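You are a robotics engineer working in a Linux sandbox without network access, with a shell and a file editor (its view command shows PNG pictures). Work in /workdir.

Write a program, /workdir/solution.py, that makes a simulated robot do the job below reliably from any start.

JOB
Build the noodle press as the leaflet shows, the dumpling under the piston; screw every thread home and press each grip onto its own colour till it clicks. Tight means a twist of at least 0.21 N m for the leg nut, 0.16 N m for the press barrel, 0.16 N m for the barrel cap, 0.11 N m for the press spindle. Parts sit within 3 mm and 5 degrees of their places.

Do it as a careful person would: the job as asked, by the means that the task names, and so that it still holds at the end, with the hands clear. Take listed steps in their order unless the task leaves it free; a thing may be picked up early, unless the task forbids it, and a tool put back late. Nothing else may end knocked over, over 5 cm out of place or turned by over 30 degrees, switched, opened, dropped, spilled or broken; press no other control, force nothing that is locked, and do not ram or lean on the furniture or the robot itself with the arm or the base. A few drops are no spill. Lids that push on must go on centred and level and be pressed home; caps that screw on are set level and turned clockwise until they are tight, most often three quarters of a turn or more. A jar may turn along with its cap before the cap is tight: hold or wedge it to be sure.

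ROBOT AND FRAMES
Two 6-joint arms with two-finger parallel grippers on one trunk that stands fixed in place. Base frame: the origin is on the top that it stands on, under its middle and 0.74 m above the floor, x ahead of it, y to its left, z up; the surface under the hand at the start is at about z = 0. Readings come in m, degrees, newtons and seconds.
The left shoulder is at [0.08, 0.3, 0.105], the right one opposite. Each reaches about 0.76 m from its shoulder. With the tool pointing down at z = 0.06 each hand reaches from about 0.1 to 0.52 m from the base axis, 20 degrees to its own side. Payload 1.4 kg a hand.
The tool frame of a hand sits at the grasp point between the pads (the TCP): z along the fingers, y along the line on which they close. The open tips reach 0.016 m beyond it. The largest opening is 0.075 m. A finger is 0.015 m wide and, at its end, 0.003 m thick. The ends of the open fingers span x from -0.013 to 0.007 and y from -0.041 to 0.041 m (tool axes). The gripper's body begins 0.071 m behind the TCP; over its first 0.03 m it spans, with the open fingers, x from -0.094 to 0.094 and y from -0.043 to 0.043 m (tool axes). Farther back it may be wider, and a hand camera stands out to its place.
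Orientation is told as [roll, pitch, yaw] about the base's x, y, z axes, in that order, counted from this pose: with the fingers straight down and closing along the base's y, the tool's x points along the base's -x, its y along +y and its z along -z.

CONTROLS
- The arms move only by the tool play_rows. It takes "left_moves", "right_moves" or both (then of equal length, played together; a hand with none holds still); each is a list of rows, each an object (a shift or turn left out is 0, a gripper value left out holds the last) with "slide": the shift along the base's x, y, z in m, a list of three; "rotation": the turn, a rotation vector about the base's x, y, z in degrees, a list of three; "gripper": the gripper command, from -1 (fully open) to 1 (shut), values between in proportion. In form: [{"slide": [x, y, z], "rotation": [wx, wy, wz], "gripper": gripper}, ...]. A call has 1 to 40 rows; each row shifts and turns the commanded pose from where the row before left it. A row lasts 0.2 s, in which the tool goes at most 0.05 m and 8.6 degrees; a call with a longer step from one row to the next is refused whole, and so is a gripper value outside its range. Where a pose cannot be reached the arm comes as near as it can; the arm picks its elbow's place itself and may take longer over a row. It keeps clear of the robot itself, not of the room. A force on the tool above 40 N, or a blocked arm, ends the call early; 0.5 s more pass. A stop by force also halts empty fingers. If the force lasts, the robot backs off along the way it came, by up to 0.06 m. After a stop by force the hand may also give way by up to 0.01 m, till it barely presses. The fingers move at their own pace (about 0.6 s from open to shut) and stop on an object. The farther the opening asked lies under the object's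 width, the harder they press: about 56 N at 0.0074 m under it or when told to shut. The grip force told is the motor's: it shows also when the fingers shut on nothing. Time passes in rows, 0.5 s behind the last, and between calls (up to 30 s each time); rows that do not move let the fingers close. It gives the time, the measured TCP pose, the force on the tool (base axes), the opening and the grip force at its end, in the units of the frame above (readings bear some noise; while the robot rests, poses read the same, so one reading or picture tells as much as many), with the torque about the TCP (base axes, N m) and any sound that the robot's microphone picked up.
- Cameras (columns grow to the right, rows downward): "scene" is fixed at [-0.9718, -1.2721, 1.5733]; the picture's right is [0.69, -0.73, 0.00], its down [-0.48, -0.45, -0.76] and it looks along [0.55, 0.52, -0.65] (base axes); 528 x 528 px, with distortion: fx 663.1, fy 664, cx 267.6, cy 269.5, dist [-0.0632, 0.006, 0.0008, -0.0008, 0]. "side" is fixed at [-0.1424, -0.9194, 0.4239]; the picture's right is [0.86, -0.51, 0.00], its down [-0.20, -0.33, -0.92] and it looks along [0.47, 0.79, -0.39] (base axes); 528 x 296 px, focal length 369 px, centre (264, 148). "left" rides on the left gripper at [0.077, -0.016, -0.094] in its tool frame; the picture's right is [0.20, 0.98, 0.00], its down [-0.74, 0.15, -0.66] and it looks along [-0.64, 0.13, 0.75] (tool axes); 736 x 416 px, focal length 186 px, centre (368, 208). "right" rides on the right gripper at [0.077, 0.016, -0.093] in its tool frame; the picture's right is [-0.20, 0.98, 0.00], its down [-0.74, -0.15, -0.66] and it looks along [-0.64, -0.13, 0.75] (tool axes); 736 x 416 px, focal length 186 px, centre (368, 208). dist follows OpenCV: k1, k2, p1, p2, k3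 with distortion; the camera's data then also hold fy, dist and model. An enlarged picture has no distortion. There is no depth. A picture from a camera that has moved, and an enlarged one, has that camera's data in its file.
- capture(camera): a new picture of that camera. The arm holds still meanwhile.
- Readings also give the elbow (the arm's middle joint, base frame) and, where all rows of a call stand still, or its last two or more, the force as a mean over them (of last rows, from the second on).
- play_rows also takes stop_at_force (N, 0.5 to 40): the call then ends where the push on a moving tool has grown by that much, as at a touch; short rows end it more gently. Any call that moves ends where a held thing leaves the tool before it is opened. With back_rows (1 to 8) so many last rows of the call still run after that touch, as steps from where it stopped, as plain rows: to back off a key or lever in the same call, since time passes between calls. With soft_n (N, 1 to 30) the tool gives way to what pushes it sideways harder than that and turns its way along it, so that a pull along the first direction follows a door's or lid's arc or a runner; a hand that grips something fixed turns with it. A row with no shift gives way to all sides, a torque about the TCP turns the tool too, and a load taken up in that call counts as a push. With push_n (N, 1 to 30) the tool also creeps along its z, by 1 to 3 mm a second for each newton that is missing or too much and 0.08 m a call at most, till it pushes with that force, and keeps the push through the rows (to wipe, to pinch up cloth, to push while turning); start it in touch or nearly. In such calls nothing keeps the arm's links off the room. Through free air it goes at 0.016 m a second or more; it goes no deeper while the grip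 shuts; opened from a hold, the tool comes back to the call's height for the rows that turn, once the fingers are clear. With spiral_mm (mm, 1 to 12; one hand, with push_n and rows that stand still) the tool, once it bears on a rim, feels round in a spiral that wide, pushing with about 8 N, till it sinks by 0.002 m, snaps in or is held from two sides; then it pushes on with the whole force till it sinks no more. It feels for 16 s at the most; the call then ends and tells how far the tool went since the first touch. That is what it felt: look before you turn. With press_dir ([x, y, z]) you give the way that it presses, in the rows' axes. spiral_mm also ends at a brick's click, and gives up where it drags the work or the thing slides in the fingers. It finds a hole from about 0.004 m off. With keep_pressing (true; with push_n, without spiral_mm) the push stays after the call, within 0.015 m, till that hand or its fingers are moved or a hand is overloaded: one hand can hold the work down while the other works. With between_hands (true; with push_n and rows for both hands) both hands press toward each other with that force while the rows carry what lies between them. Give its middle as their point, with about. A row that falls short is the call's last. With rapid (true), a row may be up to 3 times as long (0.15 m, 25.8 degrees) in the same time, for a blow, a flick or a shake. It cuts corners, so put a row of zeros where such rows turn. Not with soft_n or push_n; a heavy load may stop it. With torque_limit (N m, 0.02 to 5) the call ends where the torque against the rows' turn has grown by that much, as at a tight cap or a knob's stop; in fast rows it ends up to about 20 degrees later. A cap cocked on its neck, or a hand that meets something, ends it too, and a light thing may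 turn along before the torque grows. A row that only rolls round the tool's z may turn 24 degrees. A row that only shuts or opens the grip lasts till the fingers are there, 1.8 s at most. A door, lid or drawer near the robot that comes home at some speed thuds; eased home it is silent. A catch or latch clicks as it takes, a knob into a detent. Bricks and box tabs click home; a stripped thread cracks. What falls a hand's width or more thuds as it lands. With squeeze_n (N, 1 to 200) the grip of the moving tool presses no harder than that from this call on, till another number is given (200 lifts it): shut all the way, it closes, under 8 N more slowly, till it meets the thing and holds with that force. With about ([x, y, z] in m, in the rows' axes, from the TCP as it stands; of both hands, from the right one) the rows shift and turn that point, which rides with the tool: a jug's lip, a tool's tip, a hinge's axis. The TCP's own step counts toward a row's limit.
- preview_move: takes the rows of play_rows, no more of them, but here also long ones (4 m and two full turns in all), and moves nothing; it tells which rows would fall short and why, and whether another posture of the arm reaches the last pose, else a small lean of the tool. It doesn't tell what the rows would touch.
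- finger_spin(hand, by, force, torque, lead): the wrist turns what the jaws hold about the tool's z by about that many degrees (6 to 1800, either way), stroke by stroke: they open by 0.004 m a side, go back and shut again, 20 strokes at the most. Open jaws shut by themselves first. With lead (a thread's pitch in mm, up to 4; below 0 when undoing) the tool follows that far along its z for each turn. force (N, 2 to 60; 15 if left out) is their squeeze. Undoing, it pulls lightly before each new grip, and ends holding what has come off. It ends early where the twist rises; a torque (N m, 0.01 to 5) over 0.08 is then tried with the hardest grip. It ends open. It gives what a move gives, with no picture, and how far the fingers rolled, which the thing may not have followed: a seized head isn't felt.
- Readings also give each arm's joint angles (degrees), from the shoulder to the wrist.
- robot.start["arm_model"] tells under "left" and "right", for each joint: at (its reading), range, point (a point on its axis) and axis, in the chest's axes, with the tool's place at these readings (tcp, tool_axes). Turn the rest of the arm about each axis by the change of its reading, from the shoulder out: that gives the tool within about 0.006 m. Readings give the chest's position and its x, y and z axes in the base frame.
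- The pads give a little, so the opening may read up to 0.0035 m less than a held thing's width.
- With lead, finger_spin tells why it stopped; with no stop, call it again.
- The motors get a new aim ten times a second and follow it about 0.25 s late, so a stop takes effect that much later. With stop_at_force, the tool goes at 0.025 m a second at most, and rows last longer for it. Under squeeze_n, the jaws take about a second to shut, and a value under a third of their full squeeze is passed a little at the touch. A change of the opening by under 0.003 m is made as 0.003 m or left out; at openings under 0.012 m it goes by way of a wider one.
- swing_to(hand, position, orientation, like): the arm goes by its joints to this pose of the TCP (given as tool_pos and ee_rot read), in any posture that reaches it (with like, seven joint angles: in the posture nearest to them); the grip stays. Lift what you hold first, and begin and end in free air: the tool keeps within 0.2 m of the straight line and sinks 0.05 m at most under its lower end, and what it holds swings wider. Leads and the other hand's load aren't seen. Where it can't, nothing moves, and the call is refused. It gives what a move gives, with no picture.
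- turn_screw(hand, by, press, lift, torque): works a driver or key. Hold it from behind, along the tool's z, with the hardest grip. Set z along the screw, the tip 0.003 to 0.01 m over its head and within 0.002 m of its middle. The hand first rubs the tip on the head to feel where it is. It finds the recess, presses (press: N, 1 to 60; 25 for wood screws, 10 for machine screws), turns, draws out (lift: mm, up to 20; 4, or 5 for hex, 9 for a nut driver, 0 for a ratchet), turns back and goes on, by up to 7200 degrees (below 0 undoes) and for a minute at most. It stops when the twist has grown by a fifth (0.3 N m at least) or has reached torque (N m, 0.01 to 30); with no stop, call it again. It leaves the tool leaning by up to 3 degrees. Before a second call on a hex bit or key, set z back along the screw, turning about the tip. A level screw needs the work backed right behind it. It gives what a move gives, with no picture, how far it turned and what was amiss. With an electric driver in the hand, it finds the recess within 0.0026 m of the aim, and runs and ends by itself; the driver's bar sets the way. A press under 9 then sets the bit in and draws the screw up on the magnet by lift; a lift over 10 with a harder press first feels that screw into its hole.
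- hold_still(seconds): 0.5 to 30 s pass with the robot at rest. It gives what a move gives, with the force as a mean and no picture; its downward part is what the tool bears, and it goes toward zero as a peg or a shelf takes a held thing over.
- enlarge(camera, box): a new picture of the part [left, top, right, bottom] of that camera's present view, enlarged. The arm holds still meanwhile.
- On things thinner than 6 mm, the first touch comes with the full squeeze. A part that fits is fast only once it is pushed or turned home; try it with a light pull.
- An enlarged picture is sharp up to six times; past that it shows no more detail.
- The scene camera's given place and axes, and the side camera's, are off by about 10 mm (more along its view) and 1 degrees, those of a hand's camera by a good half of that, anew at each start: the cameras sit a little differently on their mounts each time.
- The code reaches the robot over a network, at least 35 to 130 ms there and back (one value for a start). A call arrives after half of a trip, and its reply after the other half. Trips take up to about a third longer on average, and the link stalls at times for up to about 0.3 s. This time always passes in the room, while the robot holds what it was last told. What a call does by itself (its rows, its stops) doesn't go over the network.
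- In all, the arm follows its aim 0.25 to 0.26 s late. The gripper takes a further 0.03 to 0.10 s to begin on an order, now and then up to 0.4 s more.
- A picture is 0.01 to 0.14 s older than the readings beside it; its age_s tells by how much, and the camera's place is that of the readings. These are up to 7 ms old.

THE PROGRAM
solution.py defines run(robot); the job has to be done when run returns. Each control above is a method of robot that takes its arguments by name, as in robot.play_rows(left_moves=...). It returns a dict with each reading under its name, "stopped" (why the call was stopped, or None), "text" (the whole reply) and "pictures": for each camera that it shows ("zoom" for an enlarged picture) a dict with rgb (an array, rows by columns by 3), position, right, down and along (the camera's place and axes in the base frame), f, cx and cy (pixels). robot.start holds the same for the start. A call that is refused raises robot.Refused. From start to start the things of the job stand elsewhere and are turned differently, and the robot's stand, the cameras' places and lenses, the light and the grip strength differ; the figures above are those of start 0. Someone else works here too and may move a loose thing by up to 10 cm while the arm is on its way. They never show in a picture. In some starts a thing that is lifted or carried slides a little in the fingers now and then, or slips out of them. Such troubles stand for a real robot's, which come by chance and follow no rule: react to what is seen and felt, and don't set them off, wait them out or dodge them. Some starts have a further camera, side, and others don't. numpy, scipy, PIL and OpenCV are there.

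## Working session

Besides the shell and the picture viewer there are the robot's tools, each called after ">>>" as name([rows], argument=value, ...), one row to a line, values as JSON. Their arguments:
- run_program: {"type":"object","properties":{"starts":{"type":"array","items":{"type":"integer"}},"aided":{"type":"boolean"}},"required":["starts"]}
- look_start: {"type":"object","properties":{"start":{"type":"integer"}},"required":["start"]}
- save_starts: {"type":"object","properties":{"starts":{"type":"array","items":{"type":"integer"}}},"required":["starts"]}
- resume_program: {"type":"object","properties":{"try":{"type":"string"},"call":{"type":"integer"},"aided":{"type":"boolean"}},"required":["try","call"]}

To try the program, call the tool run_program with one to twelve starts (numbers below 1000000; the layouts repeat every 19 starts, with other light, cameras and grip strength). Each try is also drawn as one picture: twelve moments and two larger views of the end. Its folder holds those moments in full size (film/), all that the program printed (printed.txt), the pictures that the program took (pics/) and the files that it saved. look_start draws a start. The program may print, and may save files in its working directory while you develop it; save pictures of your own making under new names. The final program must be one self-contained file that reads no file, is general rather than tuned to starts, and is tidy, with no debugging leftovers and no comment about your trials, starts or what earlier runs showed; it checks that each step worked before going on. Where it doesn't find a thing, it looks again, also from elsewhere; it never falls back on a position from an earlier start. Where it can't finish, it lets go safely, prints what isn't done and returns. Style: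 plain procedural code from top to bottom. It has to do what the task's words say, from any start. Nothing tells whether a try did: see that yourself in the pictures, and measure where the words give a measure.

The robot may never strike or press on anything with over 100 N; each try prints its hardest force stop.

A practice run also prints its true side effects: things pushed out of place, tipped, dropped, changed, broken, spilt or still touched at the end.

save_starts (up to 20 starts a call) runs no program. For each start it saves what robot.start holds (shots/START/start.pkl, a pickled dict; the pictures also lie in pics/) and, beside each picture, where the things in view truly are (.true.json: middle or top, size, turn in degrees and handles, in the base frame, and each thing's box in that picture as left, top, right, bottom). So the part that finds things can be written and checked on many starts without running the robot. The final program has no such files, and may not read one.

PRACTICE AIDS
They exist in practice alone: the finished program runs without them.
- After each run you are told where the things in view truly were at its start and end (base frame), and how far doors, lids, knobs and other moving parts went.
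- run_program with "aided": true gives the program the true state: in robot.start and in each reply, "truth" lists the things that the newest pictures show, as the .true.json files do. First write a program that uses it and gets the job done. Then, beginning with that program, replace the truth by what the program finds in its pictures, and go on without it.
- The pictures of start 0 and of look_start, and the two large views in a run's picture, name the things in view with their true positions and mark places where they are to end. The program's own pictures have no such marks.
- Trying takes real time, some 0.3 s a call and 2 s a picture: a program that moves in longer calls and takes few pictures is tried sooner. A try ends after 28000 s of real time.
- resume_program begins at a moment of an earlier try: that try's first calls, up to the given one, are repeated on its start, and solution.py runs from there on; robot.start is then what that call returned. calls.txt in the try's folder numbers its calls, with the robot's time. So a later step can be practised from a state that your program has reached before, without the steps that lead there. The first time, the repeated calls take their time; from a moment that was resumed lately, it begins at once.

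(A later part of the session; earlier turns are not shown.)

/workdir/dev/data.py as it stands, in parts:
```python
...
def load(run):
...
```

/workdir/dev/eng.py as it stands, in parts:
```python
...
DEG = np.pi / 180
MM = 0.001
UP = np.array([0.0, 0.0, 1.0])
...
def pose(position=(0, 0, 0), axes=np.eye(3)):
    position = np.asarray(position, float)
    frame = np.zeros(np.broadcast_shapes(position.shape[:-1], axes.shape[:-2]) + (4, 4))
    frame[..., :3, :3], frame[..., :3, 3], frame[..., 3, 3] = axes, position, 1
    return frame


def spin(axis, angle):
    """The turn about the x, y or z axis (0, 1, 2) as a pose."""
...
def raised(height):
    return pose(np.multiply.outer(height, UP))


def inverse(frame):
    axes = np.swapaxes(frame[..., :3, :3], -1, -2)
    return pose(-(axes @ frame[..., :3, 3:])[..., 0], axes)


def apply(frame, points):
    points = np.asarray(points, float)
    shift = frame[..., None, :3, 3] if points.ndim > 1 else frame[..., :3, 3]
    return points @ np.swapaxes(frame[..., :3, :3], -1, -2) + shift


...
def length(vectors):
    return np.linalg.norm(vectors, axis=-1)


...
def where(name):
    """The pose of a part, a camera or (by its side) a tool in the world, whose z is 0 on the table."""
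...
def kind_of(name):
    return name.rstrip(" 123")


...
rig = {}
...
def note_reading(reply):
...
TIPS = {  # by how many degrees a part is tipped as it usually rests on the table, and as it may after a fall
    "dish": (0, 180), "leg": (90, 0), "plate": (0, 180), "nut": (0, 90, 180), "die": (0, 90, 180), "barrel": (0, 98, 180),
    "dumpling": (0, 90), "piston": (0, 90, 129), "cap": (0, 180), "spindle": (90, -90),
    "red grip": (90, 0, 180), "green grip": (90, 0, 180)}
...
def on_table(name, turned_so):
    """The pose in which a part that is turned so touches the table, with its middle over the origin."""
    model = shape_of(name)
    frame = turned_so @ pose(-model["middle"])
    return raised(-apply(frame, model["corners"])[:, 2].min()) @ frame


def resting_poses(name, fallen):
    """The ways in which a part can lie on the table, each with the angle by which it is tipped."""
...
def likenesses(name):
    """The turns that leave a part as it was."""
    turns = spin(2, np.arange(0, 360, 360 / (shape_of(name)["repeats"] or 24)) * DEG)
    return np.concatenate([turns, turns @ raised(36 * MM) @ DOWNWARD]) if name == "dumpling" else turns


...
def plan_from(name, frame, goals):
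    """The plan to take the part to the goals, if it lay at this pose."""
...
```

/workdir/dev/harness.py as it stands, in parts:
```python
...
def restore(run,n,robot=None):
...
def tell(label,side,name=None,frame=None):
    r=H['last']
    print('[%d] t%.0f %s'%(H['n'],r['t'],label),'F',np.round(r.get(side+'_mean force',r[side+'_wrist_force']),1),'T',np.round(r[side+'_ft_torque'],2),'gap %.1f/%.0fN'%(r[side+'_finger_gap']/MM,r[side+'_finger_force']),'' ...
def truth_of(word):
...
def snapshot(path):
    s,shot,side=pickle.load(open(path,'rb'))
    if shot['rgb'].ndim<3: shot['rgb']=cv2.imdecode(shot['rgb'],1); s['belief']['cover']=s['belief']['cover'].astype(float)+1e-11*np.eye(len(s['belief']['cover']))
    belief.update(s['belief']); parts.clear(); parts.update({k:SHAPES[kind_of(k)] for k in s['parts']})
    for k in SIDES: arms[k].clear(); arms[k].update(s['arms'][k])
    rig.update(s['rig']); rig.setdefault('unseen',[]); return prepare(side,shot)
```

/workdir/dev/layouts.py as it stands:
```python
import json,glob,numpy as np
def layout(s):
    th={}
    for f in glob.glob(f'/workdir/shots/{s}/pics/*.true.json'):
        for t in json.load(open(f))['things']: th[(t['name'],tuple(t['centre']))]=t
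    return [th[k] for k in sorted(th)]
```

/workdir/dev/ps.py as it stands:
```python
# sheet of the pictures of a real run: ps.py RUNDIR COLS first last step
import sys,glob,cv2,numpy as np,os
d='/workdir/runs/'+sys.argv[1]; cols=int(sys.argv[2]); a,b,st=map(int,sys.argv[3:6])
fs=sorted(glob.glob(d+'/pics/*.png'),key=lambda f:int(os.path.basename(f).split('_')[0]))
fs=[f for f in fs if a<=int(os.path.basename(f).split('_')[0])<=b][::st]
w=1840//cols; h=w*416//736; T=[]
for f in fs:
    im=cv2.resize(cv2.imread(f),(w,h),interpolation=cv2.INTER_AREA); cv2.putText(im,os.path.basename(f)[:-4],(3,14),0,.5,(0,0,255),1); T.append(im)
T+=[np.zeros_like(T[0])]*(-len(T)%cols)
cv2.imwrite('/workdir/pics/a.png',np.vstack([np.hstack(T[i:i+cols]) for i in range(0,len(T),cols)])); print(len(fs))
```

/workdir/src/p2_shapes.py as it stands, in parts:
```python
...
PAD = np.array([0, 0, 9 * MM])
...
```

```bash
cd /workdir && sed -n 40,80p dev/plantest.py; cat > /tmp/flip.py <<'E'
from harness import *
restore('106_start146',864); eng.permitted=lambda *a: True
rig['unrest']=.4
for name in ('nut 3','die','piston','barrel','cap','red grip','leg 1','dumpling'):
  tips=TIPS[kind_of(name)]
  for a in tips:
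    for b in tips:
      if a==b: continue
      out=[]
      for h in (0,3,6):
        ok=[]
        for yaw in range(0,360,45):
            rest=pose([.25,.42,0])@spin(2,yaw*DEG)@on_table(name,spin(0,a*DEG))
            frames=np.concatenate([raised(h*MM)@pose([.25,.42,0])@f@likenesses(name) for t,f in resting_poses(name,True) if t==b][::4])
            p=plan_from(name,rest,(frames,.02)); ok.append(p['cost'] if p else np.inf)
        out.append('%d/8 %.1f'%(np.isfinite(ok).sum(),min(ok)))
      print(name,a,b,out,flush=True)
E
PYTHONPATH=dev:$PYTHONPATH timeout 550 python /tmp/flip.py
```

```text
        f=pose(p)@spin(2,rng.uniform(0,7))@on_table(name,spin(0,tip*DEG))
        pts=apply(f,np.vstack([parts[name]['corners'],np.vstack(parts[name]['edges'])[:,:3]]))
        if all(distance_to(m,apply(inverse(where(o)),pts)).min()>.001 for o,m in parts.items() if o!=name) and length(p[:2]-where('base')[:2,3])>.1: return f
def build(L,falls):
    setup(L); res=[]
    for name,holder,h in STEPS:
        if name not in parts: print('missing',name); add_part(name,pose([.3,0.6,0]),FIXED)
        seats=seats_of(name,h); home=where(name); seat=seats[0]
        for tip in ([None] if not falls or name not in os.environ.get('ONLY',name) else [t for t in TIPS[kind_of(name)] if not(t==180 and name in('dish','plate'))]):
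            f=home if tip is None else drop(name,tip,home[:3,3],where('base')[:3,3])
            if f is None: continue
            believe(name,f,FIXED) if tip is not None or belief['parent'][name]!='rack' else 0; LOG.clear(); t=time.time()
            for s in SIDES: arms[s]['joints']=posture(s,-60,.22,.24,22,0)
            try: side,seat=bring(name,holder,seats); ok=True
            except Trouble as e: ok=False; LOG.append(str(e))
            gap=min(distance_to(m,apply(inverse(where(o))@f,parts[name]['corners'])).min() for o,m in parts.items() if o!=name)
            if not ok or len(LOG)>1 or 'v' in sys.argv: print(L,name,tip,'OK' if ok else 'FAIL',f[:2,3].round(2),'gap %.0f'%(gap/MM),'%.0fs'%(time.time()-t),LOG,flush=True)
        believe(name,seat,FIXED,holder); rig['done'].append(name)
if __name__=='__main__':
    for L in sys.argv[2].split(','): build(int(L),sys.argv[1]=='falls')
nut 3 0 90 ['0/8 inf', '8/8 4.0', '8/8 3.7']
nut 3 0 180 ['0/8 inf', '0/8 inf', '0/8 inf']
nut 3 90 0 ['0/8 inf', '0/8 inf', '3/8 3.5']
nut 3 90 180 ['0/8 inf', '0/8 inf', '3/8 5.6']
nut 3 180 0 ['0/8 inf', '0/8 inf', '0/8 inf']
nut 3 180 90 ['0/8 inf', '8/8 4.1', '8/8 4.1']
die 0 90 ['8/8 2.5', '8/8 2.7', '8/8 2.7']
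die 0 180 ['0/8 inf', '0/8 inf', '0/8 inf']
die 90 0 ['2/8 2.7', '2/8 2.5', '2/8 2.5']
die 90 180 ['2/8 3.5', '2/8 2.8', '2/8 2.9']
die 180 0 ['0/8 inf', '0/8 inf', '0/8 inf']
die 180 90 ['8/8 3.7', '8/8 3.7', '8/8 3.8']
piston 0 90 ['8/8 1.9', '8/8 1.9', '8/8 2.1']
piston 0 129 ['0/8 inf', '0/8 inf', '0/8 inf']
piston 90 0 ['4/8 2.5', '5/8 2.3', '5/8 2.9']
piston 90 129 ['8/8 1.1', '8/8 1.1', '8/8 0.9']
piston 129 0 ['0/8 inf', '0/8 inf', '0/8 inf']
piston 129 90 ['8/8 1.0', '8/8 1.0', '8/8 1.2']
barrel 0 98 ['8/8 1.8', '8/8 1.8', '8/8 1.7']
barrel 0 180 ['0/8 inf', '0/8 inf', '0/8 inf']
barrel 98 0 ['5/8 2.3', '5/8 2.4', '6/8 2.4']
barrel 98 180 ['4/8 2.2', '4/8 2.4', '4/8 2.3']
barrel 180 0 ['0/8 inf', '0/8 inf', '0/8 inf']
barrel 180 98 ['8/8 2.4', '8/8 2.4', '8/8 2.4']
cap 0 180 ['0/8 inf', '0/8 inf', '0/8 inf']
cap 180 0 ['0/8 inf', '0/8 inf', '0/8 inf']
red grip 90 0 ['3/8 3.0', '3/8 2.7', '3/8 2.9']
red grip 90 180 ['3/8 4.9', '3/8 4.2', '3/8 3.3']
red grip 0 90 ['8/8 2.5', '8/8 2.6', '8/8 2.4']
red grip 0 180 ['0/8 inf', '0/8 inf', '0/8 inf']
red grip 180 90 ['8/8 4.2', '8/8 3.8', '8/8 3.5']
red grip 180 0 ['0/8 inf', '0/8 inf', '0/8 inf']
leg 1 90 0 ['7/8 3.3', '7/8 3.2', '7/8 3.2']
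leg 1 0 90 ['8/8 3.8', '8/8 3.6', '8/8 3.2']
dumpling 0 90 ['8/8 2.3', '8/8 1.8', '8/8 1.9']
dumpling 90 0 ['6/8 2.9', '8/8 2.3', '8/8 2.1']
```

```bash
cd /workdir && python dev/ps.py 107_start203 6 690 738 1; cp pics/a.png pics/b.png; awk '{c[int($1/50)]+=($3=="capture")} END{for(i=0;i<79;i++) printf "%d:%d ",i*50,c[i]}' runs/107_start209/calls.txt;  ls runs/107_start209/pics | sort -n | tail -1
```

```text
15
0:0 50:0 100:0 150:0 200:0 250:0 300:0 350:0 400:0 450:0 500:0 550:0 600:0 650:0 700:0 750:0 800:0 850:0 900:0 950:0 1000:0 1050:0 1100:0 1150:0 1200:0 1250:0 1300:0 1350:0 1400:0 1450:0 1500:0 1550:0 1600:0 1650:0 1700:0 1750:0 1800:0 1850:0 1900:0 1950:0 2000:0 2050:0 2100:0 2150:0 2200:0 2250:0 2300:0 2350:0 2400:0 2450:0 2500:0 2550:0 2600:0 2650:0 2700:0 2750:0 2800:0 2850:0 2900:0 2950:0 3000:0 3050:0 3100:0 3150:0 3200:0 3250:0 3300:0 3350:0 3400:0 3450:0 3500:0 3550:0 3600:0 3650:0 3700:0 3750:0 3800:0 3850:0 3900:0 4027_zoom.png
```

View /workdir/pics/b.png

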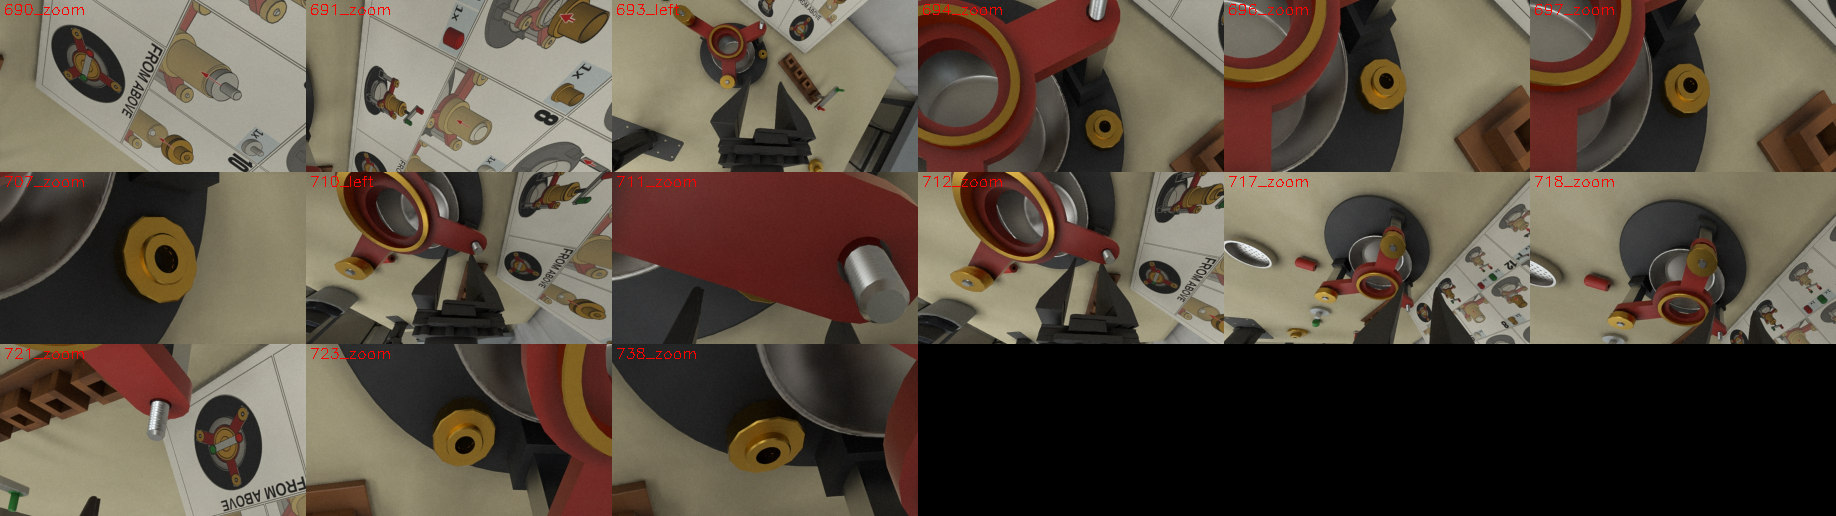

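```bash
cd /workdir && awk '{c[int($1/50)]+=($4=="capture")} END{for(i=30;i<60;i++) printf "%d:%d ",i*50,c[i]}' runs/107_start209/calls.txt
```

```text
1500:6 1550:3 1600:6 1650:4 1700:7 1750:2 1800:9 1850:2 1900:11 1950:2 2000:11 2050:4 2100:10 2150:5 2200:4 2250:10 2300:2 2350:6 2400:11 2450:4 2500:17 2550:2 2600:9 2650:11 2700:2 2750:4 2800:6 2850:2 2900:7 2950:3 
```

```bash
cd /workdir && python dev/ps.py 107_start203 6 625 684 1; cp pics/a.png pics/b.png;  awk '{c[int($1/50)]+=($4=="capture")} END{for(i=20;i<32;i++) printf "%d:%d ",i*50,c[i]}' runs/107_start209/calls.txt; python dev/ps.py 107_start209 8 1400 1530 1
```

```text
51
1000:1 1050:1 1100:0 1150:2 1200:1 1250:0 1300:1 1350:1 1400:1 1450:0 1500:6 1550:3 26
```

View /workdir/pics/b.png

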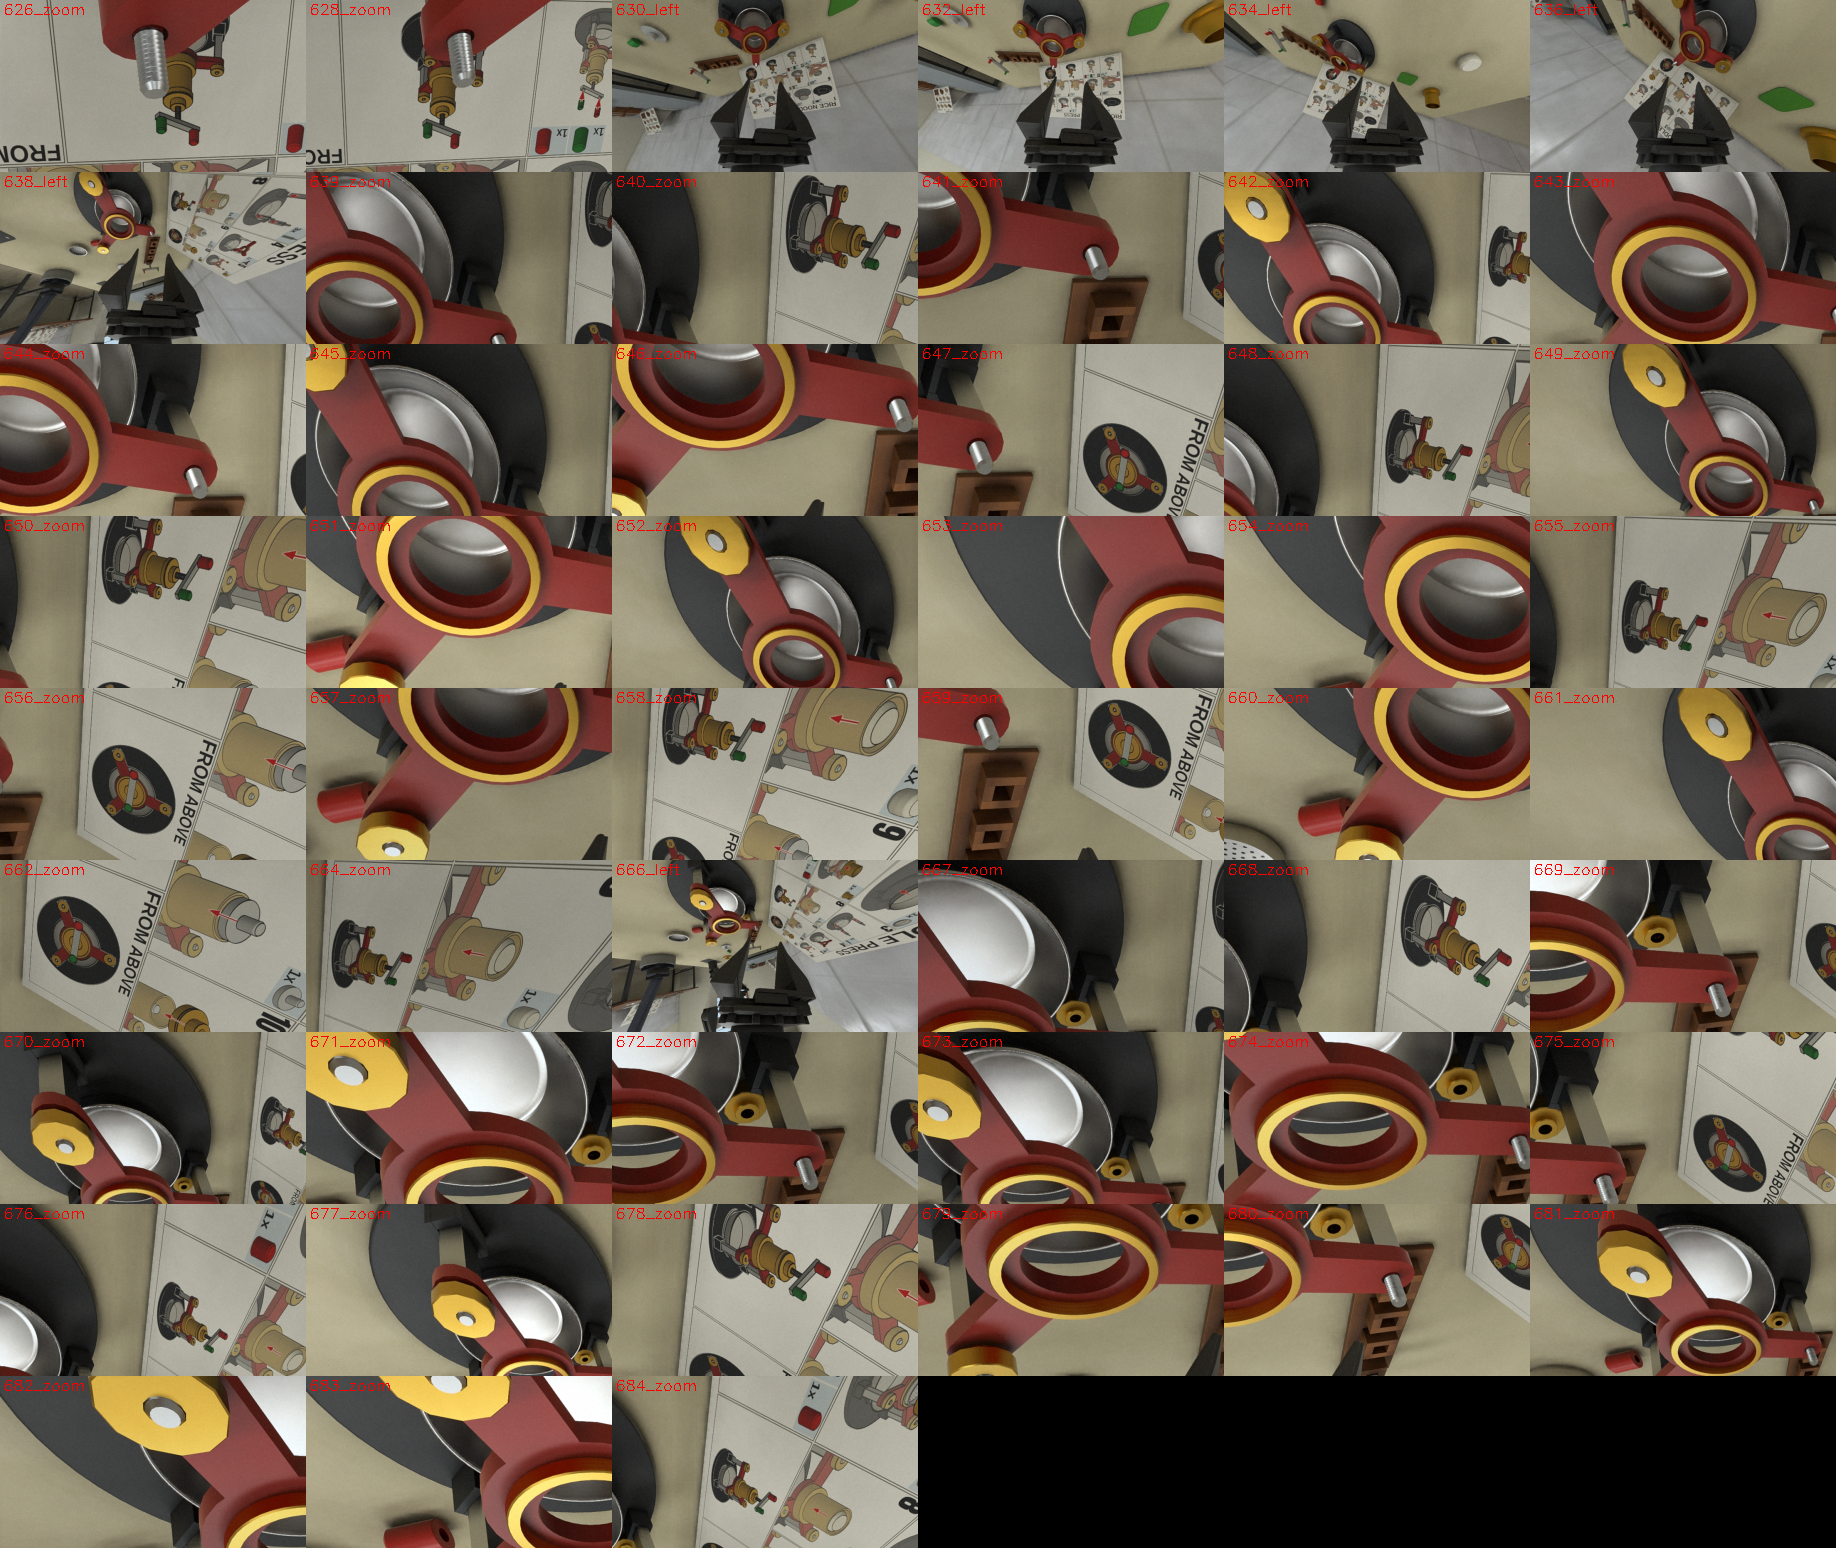

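View /workdir/pics/a.png

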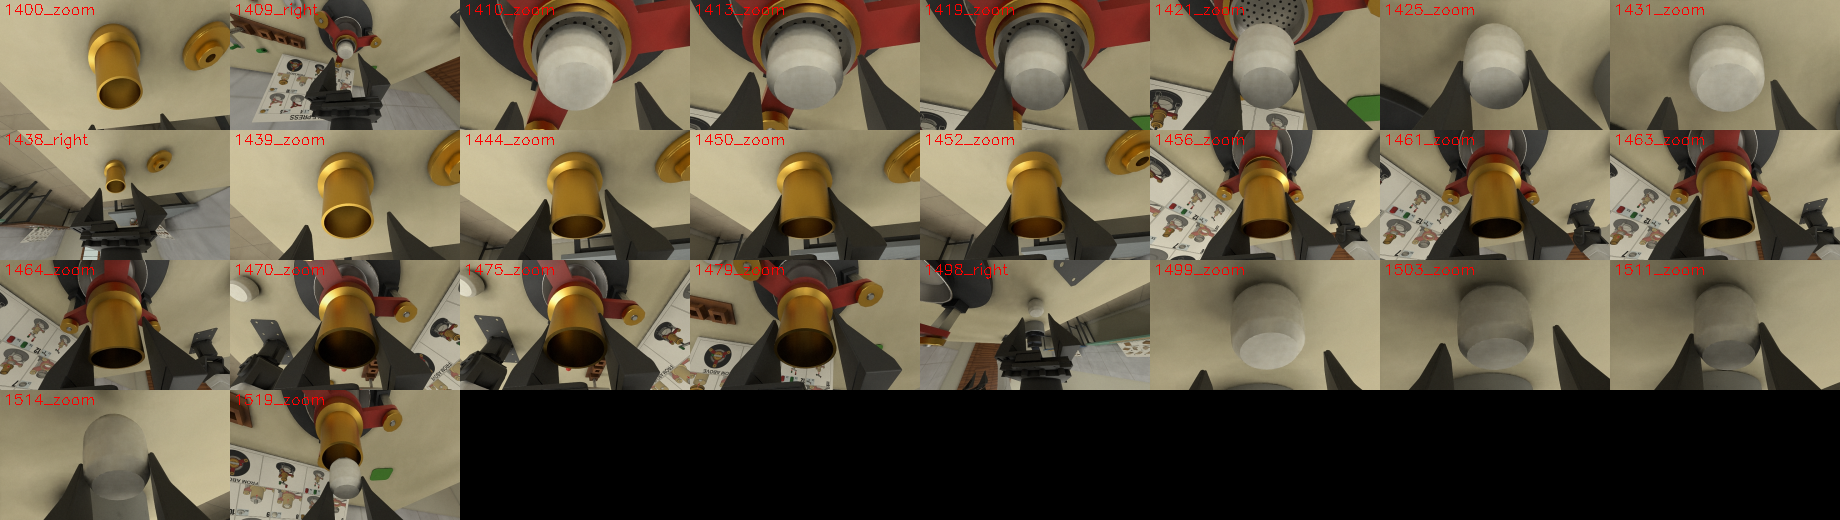

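```bash
cd /workdir && python dev/ps.py 107_start203 6 585 625 1; cp pics/a.png pics/b.png; python dev/ps.py 107_start209 6 1520 1600 1; python - <<'E'
import cv2,numpy as np
cv2.imwrite('/workdir/pics/a.png',np.vstack([cv2.imread('/workdir/pics/b.png'),cv2.imread('/workdir/pics/a.png')[:172*4]]))
E
```

```text
12
23
```

View /workdir/pics/a.png

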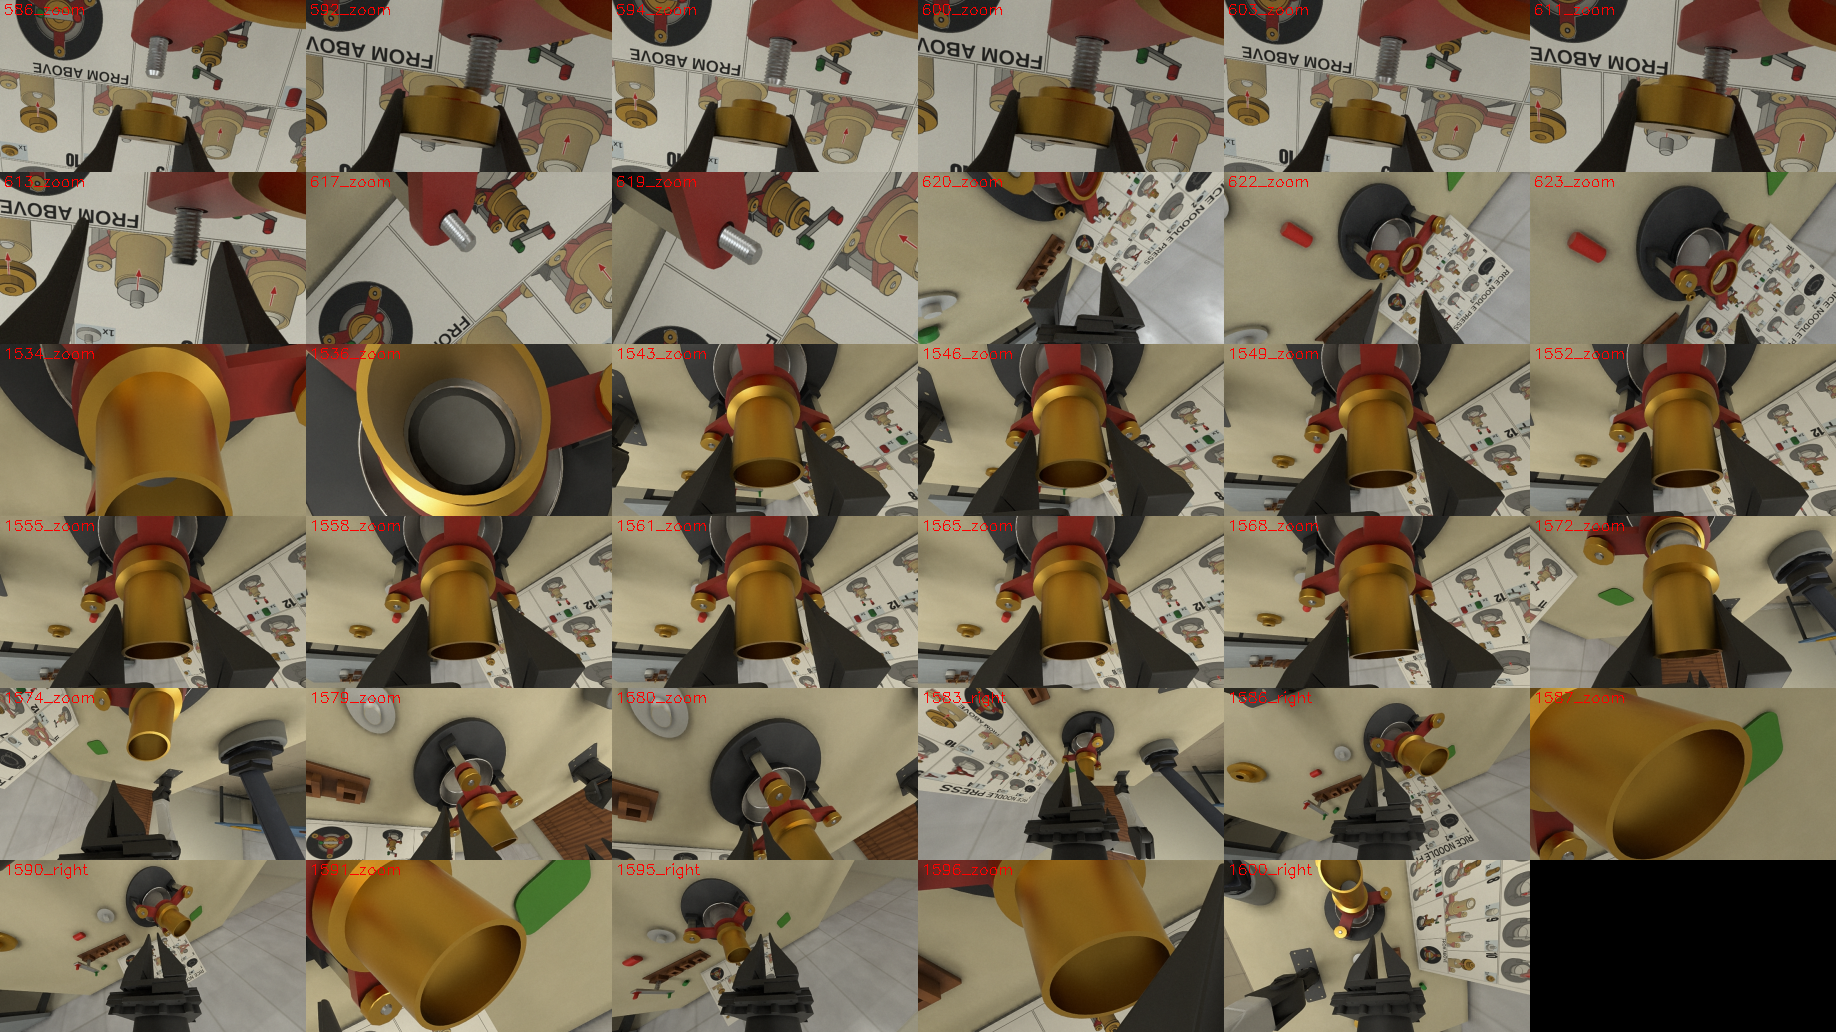

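```bash
cd /workdir && cat dev/offs.py; grep -n "dumpling" src/p2_shapes.py; grep -n "^PAD\|^FINGER\|^WIDEST" -A2 src/p1_arm.py src/p2_shapes.py | head -30; cat dev/dudrop2.py | head -60
```

```text
# usage: offs.py RUN... : mean true offsets of loose parts from the base's axis, after they were put in
import sys,pickle,glob,numpy as np
for run in sys.argv[1:]:
  for d in sorted(glob.glob('/workdir/runs/%s*'%run)):
    try: log=pickle.load(open(d+'/log.pkl','rb'))
    except Exception: continue
    o={}
    for n,c,kw,r in log:
        T={t['name']:t for t in r.get('truth') or []}
        if 'press base' not in T: continue
        b=np.array(T['press base']['centre'])
        for k,z in (('noodle dish',.028),('rice dumpling',.115),('noodle die',.101),('press piston',.148),('press barrel',.133)):
            if k in T and abs(T[k]['centre'][2]-z)<.0025 and np.hypot(*(T[k]['centre']-b)[:2])<.01: o.setdefault(k,[]).append(np.r_[(T[k]['centre']-b)[:2]*1000,T[k]['tilt']])
    if 'rice dumpling' in o: print(d.split('/')[-1],' '.join('%s %.1f/%.0f'%(k.split()[1],np.hypot(*np.mean(v[-8:],0)[:2]),np.mean(v[-8:],0)[2]) for k,v in o.items()))
116:    "dumpling": shape("pale", 0, turned(
src/p1_arm.py:107:WIDEST = 0.075
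src/p1_arm.py-108-
src/p1_arm.py-109-
--
src/p2_shapes.py:136:PAD = np.array([0, 0, 9 * MM])
src/p2_shapes.py:137:FINGER = faces_of(np.array(
src/p2_shapes.py-138-    [(x, y, z) for x, z, thick in ((7.5, 16, 3), (-7, 16, 3), (-62, -40, 18), (-62, -60, 24), (7.5, -60, 24))
src/p2_shapes.py-139-     for y in (0, thick)]) * MM)
--
src/p2_shapes.py:151:FINGER_BALLS = finger_balls()
src/p2_shapes.py-152-PALM_BALLS = np.array([(x, y, -75, 16) for x in (-82, -57, -32, -7) for y in (-29, 0, 29)]
src/p2_shapes.py-153-                      + [(-44, 0, z, 36) for z in (-105, -135, -165)] + [(-78, 0, -98, 20)]) * MM
import pickle,glob,numpy as np,sys
for f in sorted(glob.glob('/workdir/runs/*/log.pkl')):
    if int(f.split('/')[-2][:3])<int(sys.argv[1]): continue
    try: L=pickle.load(open(f,'rb'))
    except Exception: continue
    def get(d,w): 
        r=[t for t in d.get('truth') or [] if t['name']==w]; return r[0] if r else None
    prev=None
    for i,(n,c,kw,d) in enumerate(L):
        du,ba=get(d,'rice dumpling'),get(d,'press barrel')
        if not du or not ba: continue
        rel=(np.array(du['centre'])-ba['centre'])*1000
        if prev is not None and np.hypot(*prev[0][:2])<6 and prev[0][2]>25 and rel[2]<0 and np.hypot(*rel[:2])<6:
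            side='left' if 'left_moves' in kw else 'right'
            fin=[(get(x[3],'rice dumpling'),get(x[3],'press barrel')) for x in L[i:i+4]]; fin=[x for x in fin if x[0] and x[1]][-1]
            fr=(np.array(fin[0]['centre'])-fin[1]['centre'])*1000
            print(f.split('/')[-2],n,'before',prev[0].round(0),'tilt',prev[1],'gap %.1f->%.1f'%(prev[2].get(side+'_finger_gap',0)*1000,d.get(side+'_finger_gap',0)*1000),'dt %.1f'%(d['t']-prev[2]['t']),'after %.1f'%np.hypot(*fr[:2]),fin[0]['tilt'],'dyaw',fin[0]['yaw']-prev[3])
        prev=(rel,du['tilt'],d if 'left_tool_pos' in d else prev[2] if prev else d,du['yaw'])
```

```bash
cd /workdir && sed -n 116,119p src/p2_shapes.py; cat > dev/dudrop3.py <<'E'
from harness import *
import glob
rows=[]
for f in sorted(glob.glob('/workdir/runs/10[2456]*/log.pkl')):
    try: L=pickle.load(open(f,'rb'))
    except Exception: continue
    def get(d,w): 
        r=[t for t in d.get('truth') or [] if t['name']==w]; return r[0] if r else None
    prev=None
    for i,(n,c,kw,d) in enumerate(L):
        du,ba=get(d,'rice dumpling'),get(d,'press barrel')
        if not du or not ba or 'left_tool_pos' not in d: continue
        rel=(np.array(du['centre'])-ba['centre'])*1000
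        if prev is not None and np.hypot(*prev[0][:2])<6 and prev[0][2]>25 and rel[2]<0 and np.hypot(*rel[:2])<6:
            side='left' if 'left_moves' in kw else 'right'
            fin=[(get(x[3],'rice dumpling'),get(x[3],'press barrel')) for x in L[i:i+4]]; fin=[x for x in fin if x[0] and x[1]][-1]
            fr=(np.array(fin[0]['centre'])-fin[1]['centre'])*1000
            sn=[s for s in sorted(glob.glob(os.path.dirname(f)+'/s*.pkl')) if int(s[-8:-4])<n][-1]
            snapshot(sn); note_reading(prev[2]); T=where(side); R=T[:3,:3]
            pad=apply(inverse(where('dumpling'))@T,PAD)/MM; up=R.T@UP; ax=R.T@where('dumpling')[:3,2]-up
            h=np.array([R[:2,0]/length(R[:2,0]),R[:2,1]/length(R[:2,1])])
            rows.append((np.hypot(*fr[:2]),'%s %s z%.0f rel%s tilt %d bel%s hand%s pad%s gap %.1f>%.1f F%.1f -> %s %.1f t%d dyaw %d'%(f.split('/')[-2].replace('_start','/'),side[0],prev[0][2],(h@prev[0][:2]).round(0),prev[1],(ax[:2]/DEG).round(1),(up[:2]/DEG).round(1),pad.round(1),prev[2][side+'_finger_gap']*1000,d[side+'_finger_gap']*1000,prev[2][side+'_finger_force'],(h@fr[:2]).round(0),np.hypot(*fr[:2]),fin[0]['tilt'],(fin[0]['yaw']-prev[3]+180)%360-180)))
        prev=(rel,du['tilt'],d,du['yaw'])
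for _,r in sorted(rows): print(' '.join(r.split()).replace('[ ','['))
E
PYTHONPATH=dev:$PYTHONPATH python dev/dudrop3.py
```

```text
    "dumpling": shape("pale", 0, turned(
        [(0, 0), (15.8, 0), (20.2, 6), (21, 18), (20.2, 30), (15.8, 36), (0, 36)], (1, 2, 3, 4, 5), (1, 2, 3, 4))),
    "piston": shape(
        "pale", 0, turned([(0, 0), (24, 0), (24, 10), (8, 10), (8, 29), (7, 30), (0, 30)], (1, 2, 5), (1, 3))),
102/12 r z36 rel[0. 0.] tilt 0 bel[0. 0.1] hand[-22. -0.2] pad[-0.3 -0.1 30. ] gap 36.6>46.6 F4.1 -> [0. 0.] 0.0 t0 dyaw 0
102/14 l z36 rel[0. 0.] tilt 0 bel[-0.1 0.2] hand[-34.9 -0.2] pad[0. 0.1 27.9] gap 35.2>42.5 F5.4 -> [0. 0.] 0.0 t0 dyaw 0
102/2 l z35 rel[0. -1.] tilt 0 bel[-0.1 -0.1] hand[-21.8 0.2] pad[-0.8 -0.2 28.2] gap 36.5>42.9 F3.4 -> [0. 0.] 0.0 t0 dyaw 0
104/4 r z53 rel[0. 0.] tilt 54 bel[33.8 -2.9] hand[-55.9 3. ] pad[-0.6 -0.2 28.3] gap 36.8>46.8 F3.8 -> [0. 0.] 0.0 t56 dyaw 2
104/7 l z38 rel[-0. -1.] tilt 0 bel[0.2 -0. ] hand[-22.1 -0.1] pad[-0. 0.8 27.5] gap 36.7>44.0 F4.1 -> [0. 0.] 0.0 t0 dyaw 0
106/145 r z41 rel[0. 0.] tilt 0 bel[-0.1 0.1] hand[-21.6 0.5] pad[0.3 -0.1 27.1] gap 36.5>46.7 F3.8 -> [0. 0.] 0.0 t0 dyaw 0
102/16 r z35 rel[-1. -0.] tilt 0 bel[-0.2 0.3] hand[-14.4 -0. ] pad[0.2 -0.3 30.1] gap 35.7>46.9 F3.8 -> [0. -1.] 1.0 t0 dyaw 0
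104/10 l z55 rel[1. -1.] tilt 55 bel[32.8 11.9] hand[-54.5 -11.5] pad[-0. 0. 28.5] gap 36.8>46.7 F4.0 -> [1. -0.] 1.0 t63 dyaw -5
104/17 r z55 rel[-1. 1.] tilt 55 bel[32.7 11.5] hand[-54.6 -11.6] pad[-0.2 0.4 27.9] gap 36.6>46.5 F3.8 -> [1. 0.] 1.0 t94 dyaw -100
104/4 r z37 rel[1. -1.] tilt 0 bel[-0. 0.1] hand[-22.1 -0.3] pad[-0.1 -0.5 28.2] gap 36.0>47.0 F4.3 -> [1. -1.] 1.0 t0 dyaw 0
104/7 l z57 rel[1. 2.] tilt 56 bel[34.2 0.3] hand[-55.9 -0.4] pad[-0.2 -0.1 27.2] gap 36.7>46.7 F3.5 -> [-0. -1.] 1.0 t126 dyaw 179
105/114 r z38 rel[1. 1.] tilt 0 bel[-0.1 0. ] hand[-22.1 1.1] pad[0. -0.4 28.6] gap 34.8>46.6 F6.5 -> [1. 1.] 1.0 t0 dyaw 0
105/117 r z39 rel[-2. -0.] tilt 0 bel[-0. -0.] hand[-22.1 -0.6] pad[1.3 0.3 28.8] gap 35.4>46.4 F5.5 -> [-1. -0.] 1.0 t0 dyaw 0
105/119 r z39 rel[0. -1.] tilt 0 bel[0.1 -0.1] hand[-21.9 0.2] pad[-0.1 -0.2 27.2] gap 36.7>46.7 F3.4 -> [0. -1.] 1.0 t0 dyaw 0
105/121 l z40 rel[-1. 0.] tilt 180 bel[-0.1 0. ] hand[-21.7 0.2] pad[-0.9 -0.5 27.6] gap 35.3>46.4 F5.3 -> [-1. 0.] 1.0 t180 dyaw 0
105/121 l z56 rel[0. 1.] tilt 56 bel[32.9 10.7] hand[-54.9 -10.4] pad[-0.1 0. 27.8] gap 36.9>46.7 F3.7 -> [-1. 1.] 1.0 t94 dyaw -6
105/124 l z39 rel[0. 0.] tilt 0 bel[-0.3 0.3] hand[-21.5 -0.4] pad[0.1 -0.4 27.2] gap 36.1>46.9 F4.9 -> [0. 1.] 1.0 t0 dyaw 0
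106/135 r z39 rel[1. 1.] tilt 0 bel[-0.2 0.1] hand[-21.8 -0.2] pad[0.2 0.4 27.7] gap 36.6>46.6 F4.1 -> [1. -0.] 1.0 t0 dyaw 0
106/142 r z39 rel[-1. -0.] tilt 0 bel[0.1 0. ] hand[-22. -0.3] pad[-0.2 -0.4 27.7] gap 36.7>46.4 F3.9 -> [-1. -0.] 1.0 t0 dyaw 0
106/146 l z39 rel[-2. 0.] tilt 0 bel[0.2 0. ] hand[-22.4 -0.2] pad[-0.2 0. 28.7] gap 35.1>46.0 F5.2 -> [-1. 0.] 1.0 t0 dyaw 0
102/18 r z35 rel[0. 0.] tilt 0 bel[-0.1 -0. ] hand[-22.3 0. ] pad[0.2 -0. 29.6] gap 35.5>46.4 F4.9 -> [0. -1.] 1.4 t0 dyaw 0
102/13 l z34 rel[-1. 0.] tilt 0 bel[-0.1 -0.1] hand[-22. -0.2] pad[-0.5 -0.4 28.6] gap 35.1>42.4 F5.2 -> [-1. 1.] 1.4 t0 dyaw 0
104/17 r z38 rel[-1. 1.] tilt 0 bel[-0. -0.1] hand[-21.8 -0. ] pad[0.8 -0.6 28. ] gap 34.7>46.9 F5.5 -> [-1. 1.] 1.4 t0 dyaw 0
104/6 l z37 rel[-1. 1.] tilt 0 bel[0.1 0.1] hand[-22.1 -0. ] pad[-0.2 0.1 27. ] gap 36.5>43.2 F3.9 -> [0. -1.] 1.4 t0 dyaw -1
105/117 r z39 rel[-1. -0.] tilt 180 bel[-0.1 0.1] hand[-21.8 -0.1] pad[-0.2 -0.4 27.7] gap 36.7>46.6 F3.5 -> [-1. -1.] 1.4 t180 dyaw 0
106/141 l z39 rel[-0. 1.] tilt 0 bel[-0.2 -0.2] hand[-21.3 0.5] pad[-1.6 0.5 27.9] gap 36.6>46.6 F4.0 -> [1. 1.] 1.4 t0 dyaw -3
106/144 r z39 rel[-1. 1.] tilt 0 bel[0.1 0. ] hand[-22.3 -0.3] pad[1.4 0.9 28.5] gap 37.1>46.1 F3.7 -> [-1. 1.] 1.4 t0 dyaw 0
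104/4 r z37 rel[-1. 2.] tilt 0 bel[0.1 -0. ] hand[-22.2 0.3] pad[-0.4 0.3 29.7] gap 36.8>46.8 F3.3 -> [-1. 2.] 2.0 t0 dyaw 0
105/120 l z39 rel[-1. 1.] tilt 0 bel[-0.2 -0. ] hand[-21.9 0.3] pad[-0.8 -0.3 27.5] gap 35.2>46.1 F6.0 -> [-1. 1.] 2.0 t0 dyaw 0
104/10 l z36 rel[1. -0.] tilt 180 bel[-0.1 0.1] hand[-21.5 -0.3] pad[-0.9 1.3 26.9] gap 35.4>41.9 F5.0 -> [-1. -2.] 2.2 t180 dyaw -41
104/17 r z38 rel[-1. -1.] tilt 180 bel[0. -0.] hand[-22. 0.1] pad[-0.2 -0. 28.4] gap 35.0>46.9 F5.4 -> [2. 1.] 2.2 t180 dyaw -1
105/118 r z39 rel[0. -2.] tilt 0 bel[0.1 0.1] hand[-22.1 0.2] pad[-0.2 -0.1 28.3] gap 36.9>46.8 F3.6 -> [2. 0.] 2.2 t0 dyaw -2
106/145 r z41 rel[1. 1.] tilt 0 bel[-0.3 0.1] hand[-22.1 -0.1] pad[1.7 0.9 27.1] gap 35.3>46.4 F5.6 -> [2. -1.] 2.2 t0 dyaw -4
106/147 l z39 rel[-0. -1.] tilt 0 bel[0.5 -0. ] hand[-22.2 0. ] pad[0.1 -0.1 28.7] gap 36.7>46.7 F4.3 -> [-2. -0.] 2.2 t0 dyaw -2
104/0 r z37 rel[2. 0.] tilt 0 bel[-0.1 -0. ] hand[-22.1 -0.2] pad[-0.1 0.2 27. ] gap 35.7>42.7 F4.8 -> [-3. 0.] 2.8 t0 dyaw -15
104/10 l z37 rel[0. 0.] tilt 180 bel[-0.1 0.1] hand[-21.8 -0.6] pad[0.2 0.6 28.7] gap 35.7>46.6 F5.2 -> [-2. -1.] 2.8 t180 dyaw -3
104/17 r z38 rel[-1. 1.] tilt 180 bel[0. -0.] hand[-21.8 0.2] pad[-0.2 0. 27.7] gap 35.0>45.9 F5.1 -> [-3. 1.] 2.8 t180 dyaw -2
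105/124 l z38 rel[-1. -1.] tilt 1 bel[0.1 0.3] hand[-22.2 -0. ] pad[0.8 -0.1 29.1] gap 36.6>46.7 F3.1 -> [-2. 2.] 2.8 t0 dyaw 2
105/131 r z38 rel[-1. 1.] tilt 3 bel[-0. 0.1] hand[-21.7 0.1] pad[-0.1 0.2 28. ] gap 36.8>46.7 F3.3 -> [2. -1.] 2.8 t0 dyaw 26
106/135 r z38 rel[-1. -1.] tilt 2 bel[0.1 0.1] hand[-22.2 0. ] pad[-0.1 0.2 29. ] gap 36.6>46.6 F2.9 -> [3. 1.] 2.8 t0 dyaw 25
102/9 r z35 rel[0. -1.] tilt 0 bel[-0.2 0. ] hand[-40.5 0.6] pad[1. 0.6 30.3] gap 35.6>43.9 F4.4 -> [3. 0.] 3.0 t0 dyaw 1
102/1 l z35 rel[0. 0.] tilt 0 bel[-0.2 0.4] hand[-21.9 -1. ] pad[-0.3 0.1 31.1] gap 34.4>46.3 F6.3 -> [-3. -1.] 3.2 t0 dyaw 1
104/10 l z37 rel[0. -1.] tilt 0 bel[-0.1 0. ] hand[-21.7 -0.1] pad[-0.2 -0. 28.6] gap 36.6>46.7 F3.5 -> [-1. 3.] 3.2 t0 dyaw 1
106/135 l z40 rel[0. 0.] tilt 0 bel[-0.1 0. ] hand[-21.7 0.1] pad[-0.3 -0.1 26.8] gap 36.6>46.6 F3.5 -> [-2. 3.] 3.2 t0 dyaw -13
104/17 r z38 rel[-1. -0.] tilt 180 bel[-0.1 -0.1] hand[-21.9 0.3] pad[-0.4 -0.5 28.3] gap 36.3>46.5 F3.4 -> [3. -2.] 3.6 t180 dyaw 6
105/114 r z39 rel[0. 0.] tilt 0 bel[-0. 0.] hand[-22. 0.6] pad[-1.1 0.8 28.2] gap 36.6>46.6 F3.6 -> [-3. 1.] 3.6 t0 dyaw -2
105/118 r z39 rel[0. 0.] tilt 0 bel[0.2 0. ] hand[-22.4 -0.5] pad[-0.7 0.5 28.9] gap 36.6>46.8 F3.9 -> [2. 3.] 3.6 t0 dyaw -6
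105/119 r z41 rel[0. -1.] tilt 0 bel[0. -0.] hand[-21.2 -0.3] pad[-2.7 -1.7 26.5] gap 36.7>46.7 F3.6 -> [-0. -4.] 3.6 t0 dyaw 14
105/120 l z38 rel[0. 0.] tilt 0 bel[-0.2 -0.1] hand[-22.3 0.6] pad[0.7 -0.1 28.7] gap 35.2>46.1 F4.9 -> [4. 1.] 3.6 t0 dyaw 10
106/142 r z39 rel[-0. 1.] tilt 0 bel[-0. 0.1] hand[-21.6 -0.2] pad[0.3 -0.2 28.2] gap 35.3>46.1 F5.3 -> [-1. -3.] 3.6 t0 dyaw 5
106/147 l z38 rel[1. -0.] tilt 0 bel[-0.1 0. ] hand[-21.8 -0.3] pad[0.6 0.1 27.7] gap 35.4>46.4 F5.1 -> [3. 1.] 3.6 t0 dyaw -7
104/17 r z38 rel[-1. 1.] tilt 180 bel[-0.1 0. ] hand[-21.8 0. ] pad[-0.3 -0. 27.3] gap 35.3>43.9 F5.4 -> [-4. 1.] 4.1 t180 dyaw 0
105/121 l z40 rel[-1. 1.] tilt 180 bel[0.1 -0. ] hand[-22.2 0.2] pad[-0.1 0.2 26.5] gap 35.3>46.4 F4.9 -> [-4. 1.] 4.1 t180 dyaw -7
105/121 l z39 rel[0. 1.] tilt 180 bel[-0.2 0. ] hand[-21.8 0.2] pad[0. 0.1 28. ] gap 36.5>46.4 F3.8 -> [-3. 3.] 4.2 t180 dyaw 0
106/135 r z37 rel[-0. -1.] tilt 0 bel[-0.1 0. ] hand[-21.9 0. ] pad[0.1 0.4 29.9] gap 35.5>46.6 F4.9 -> [0. -4.] 4.5 t0 dyaw -10
```

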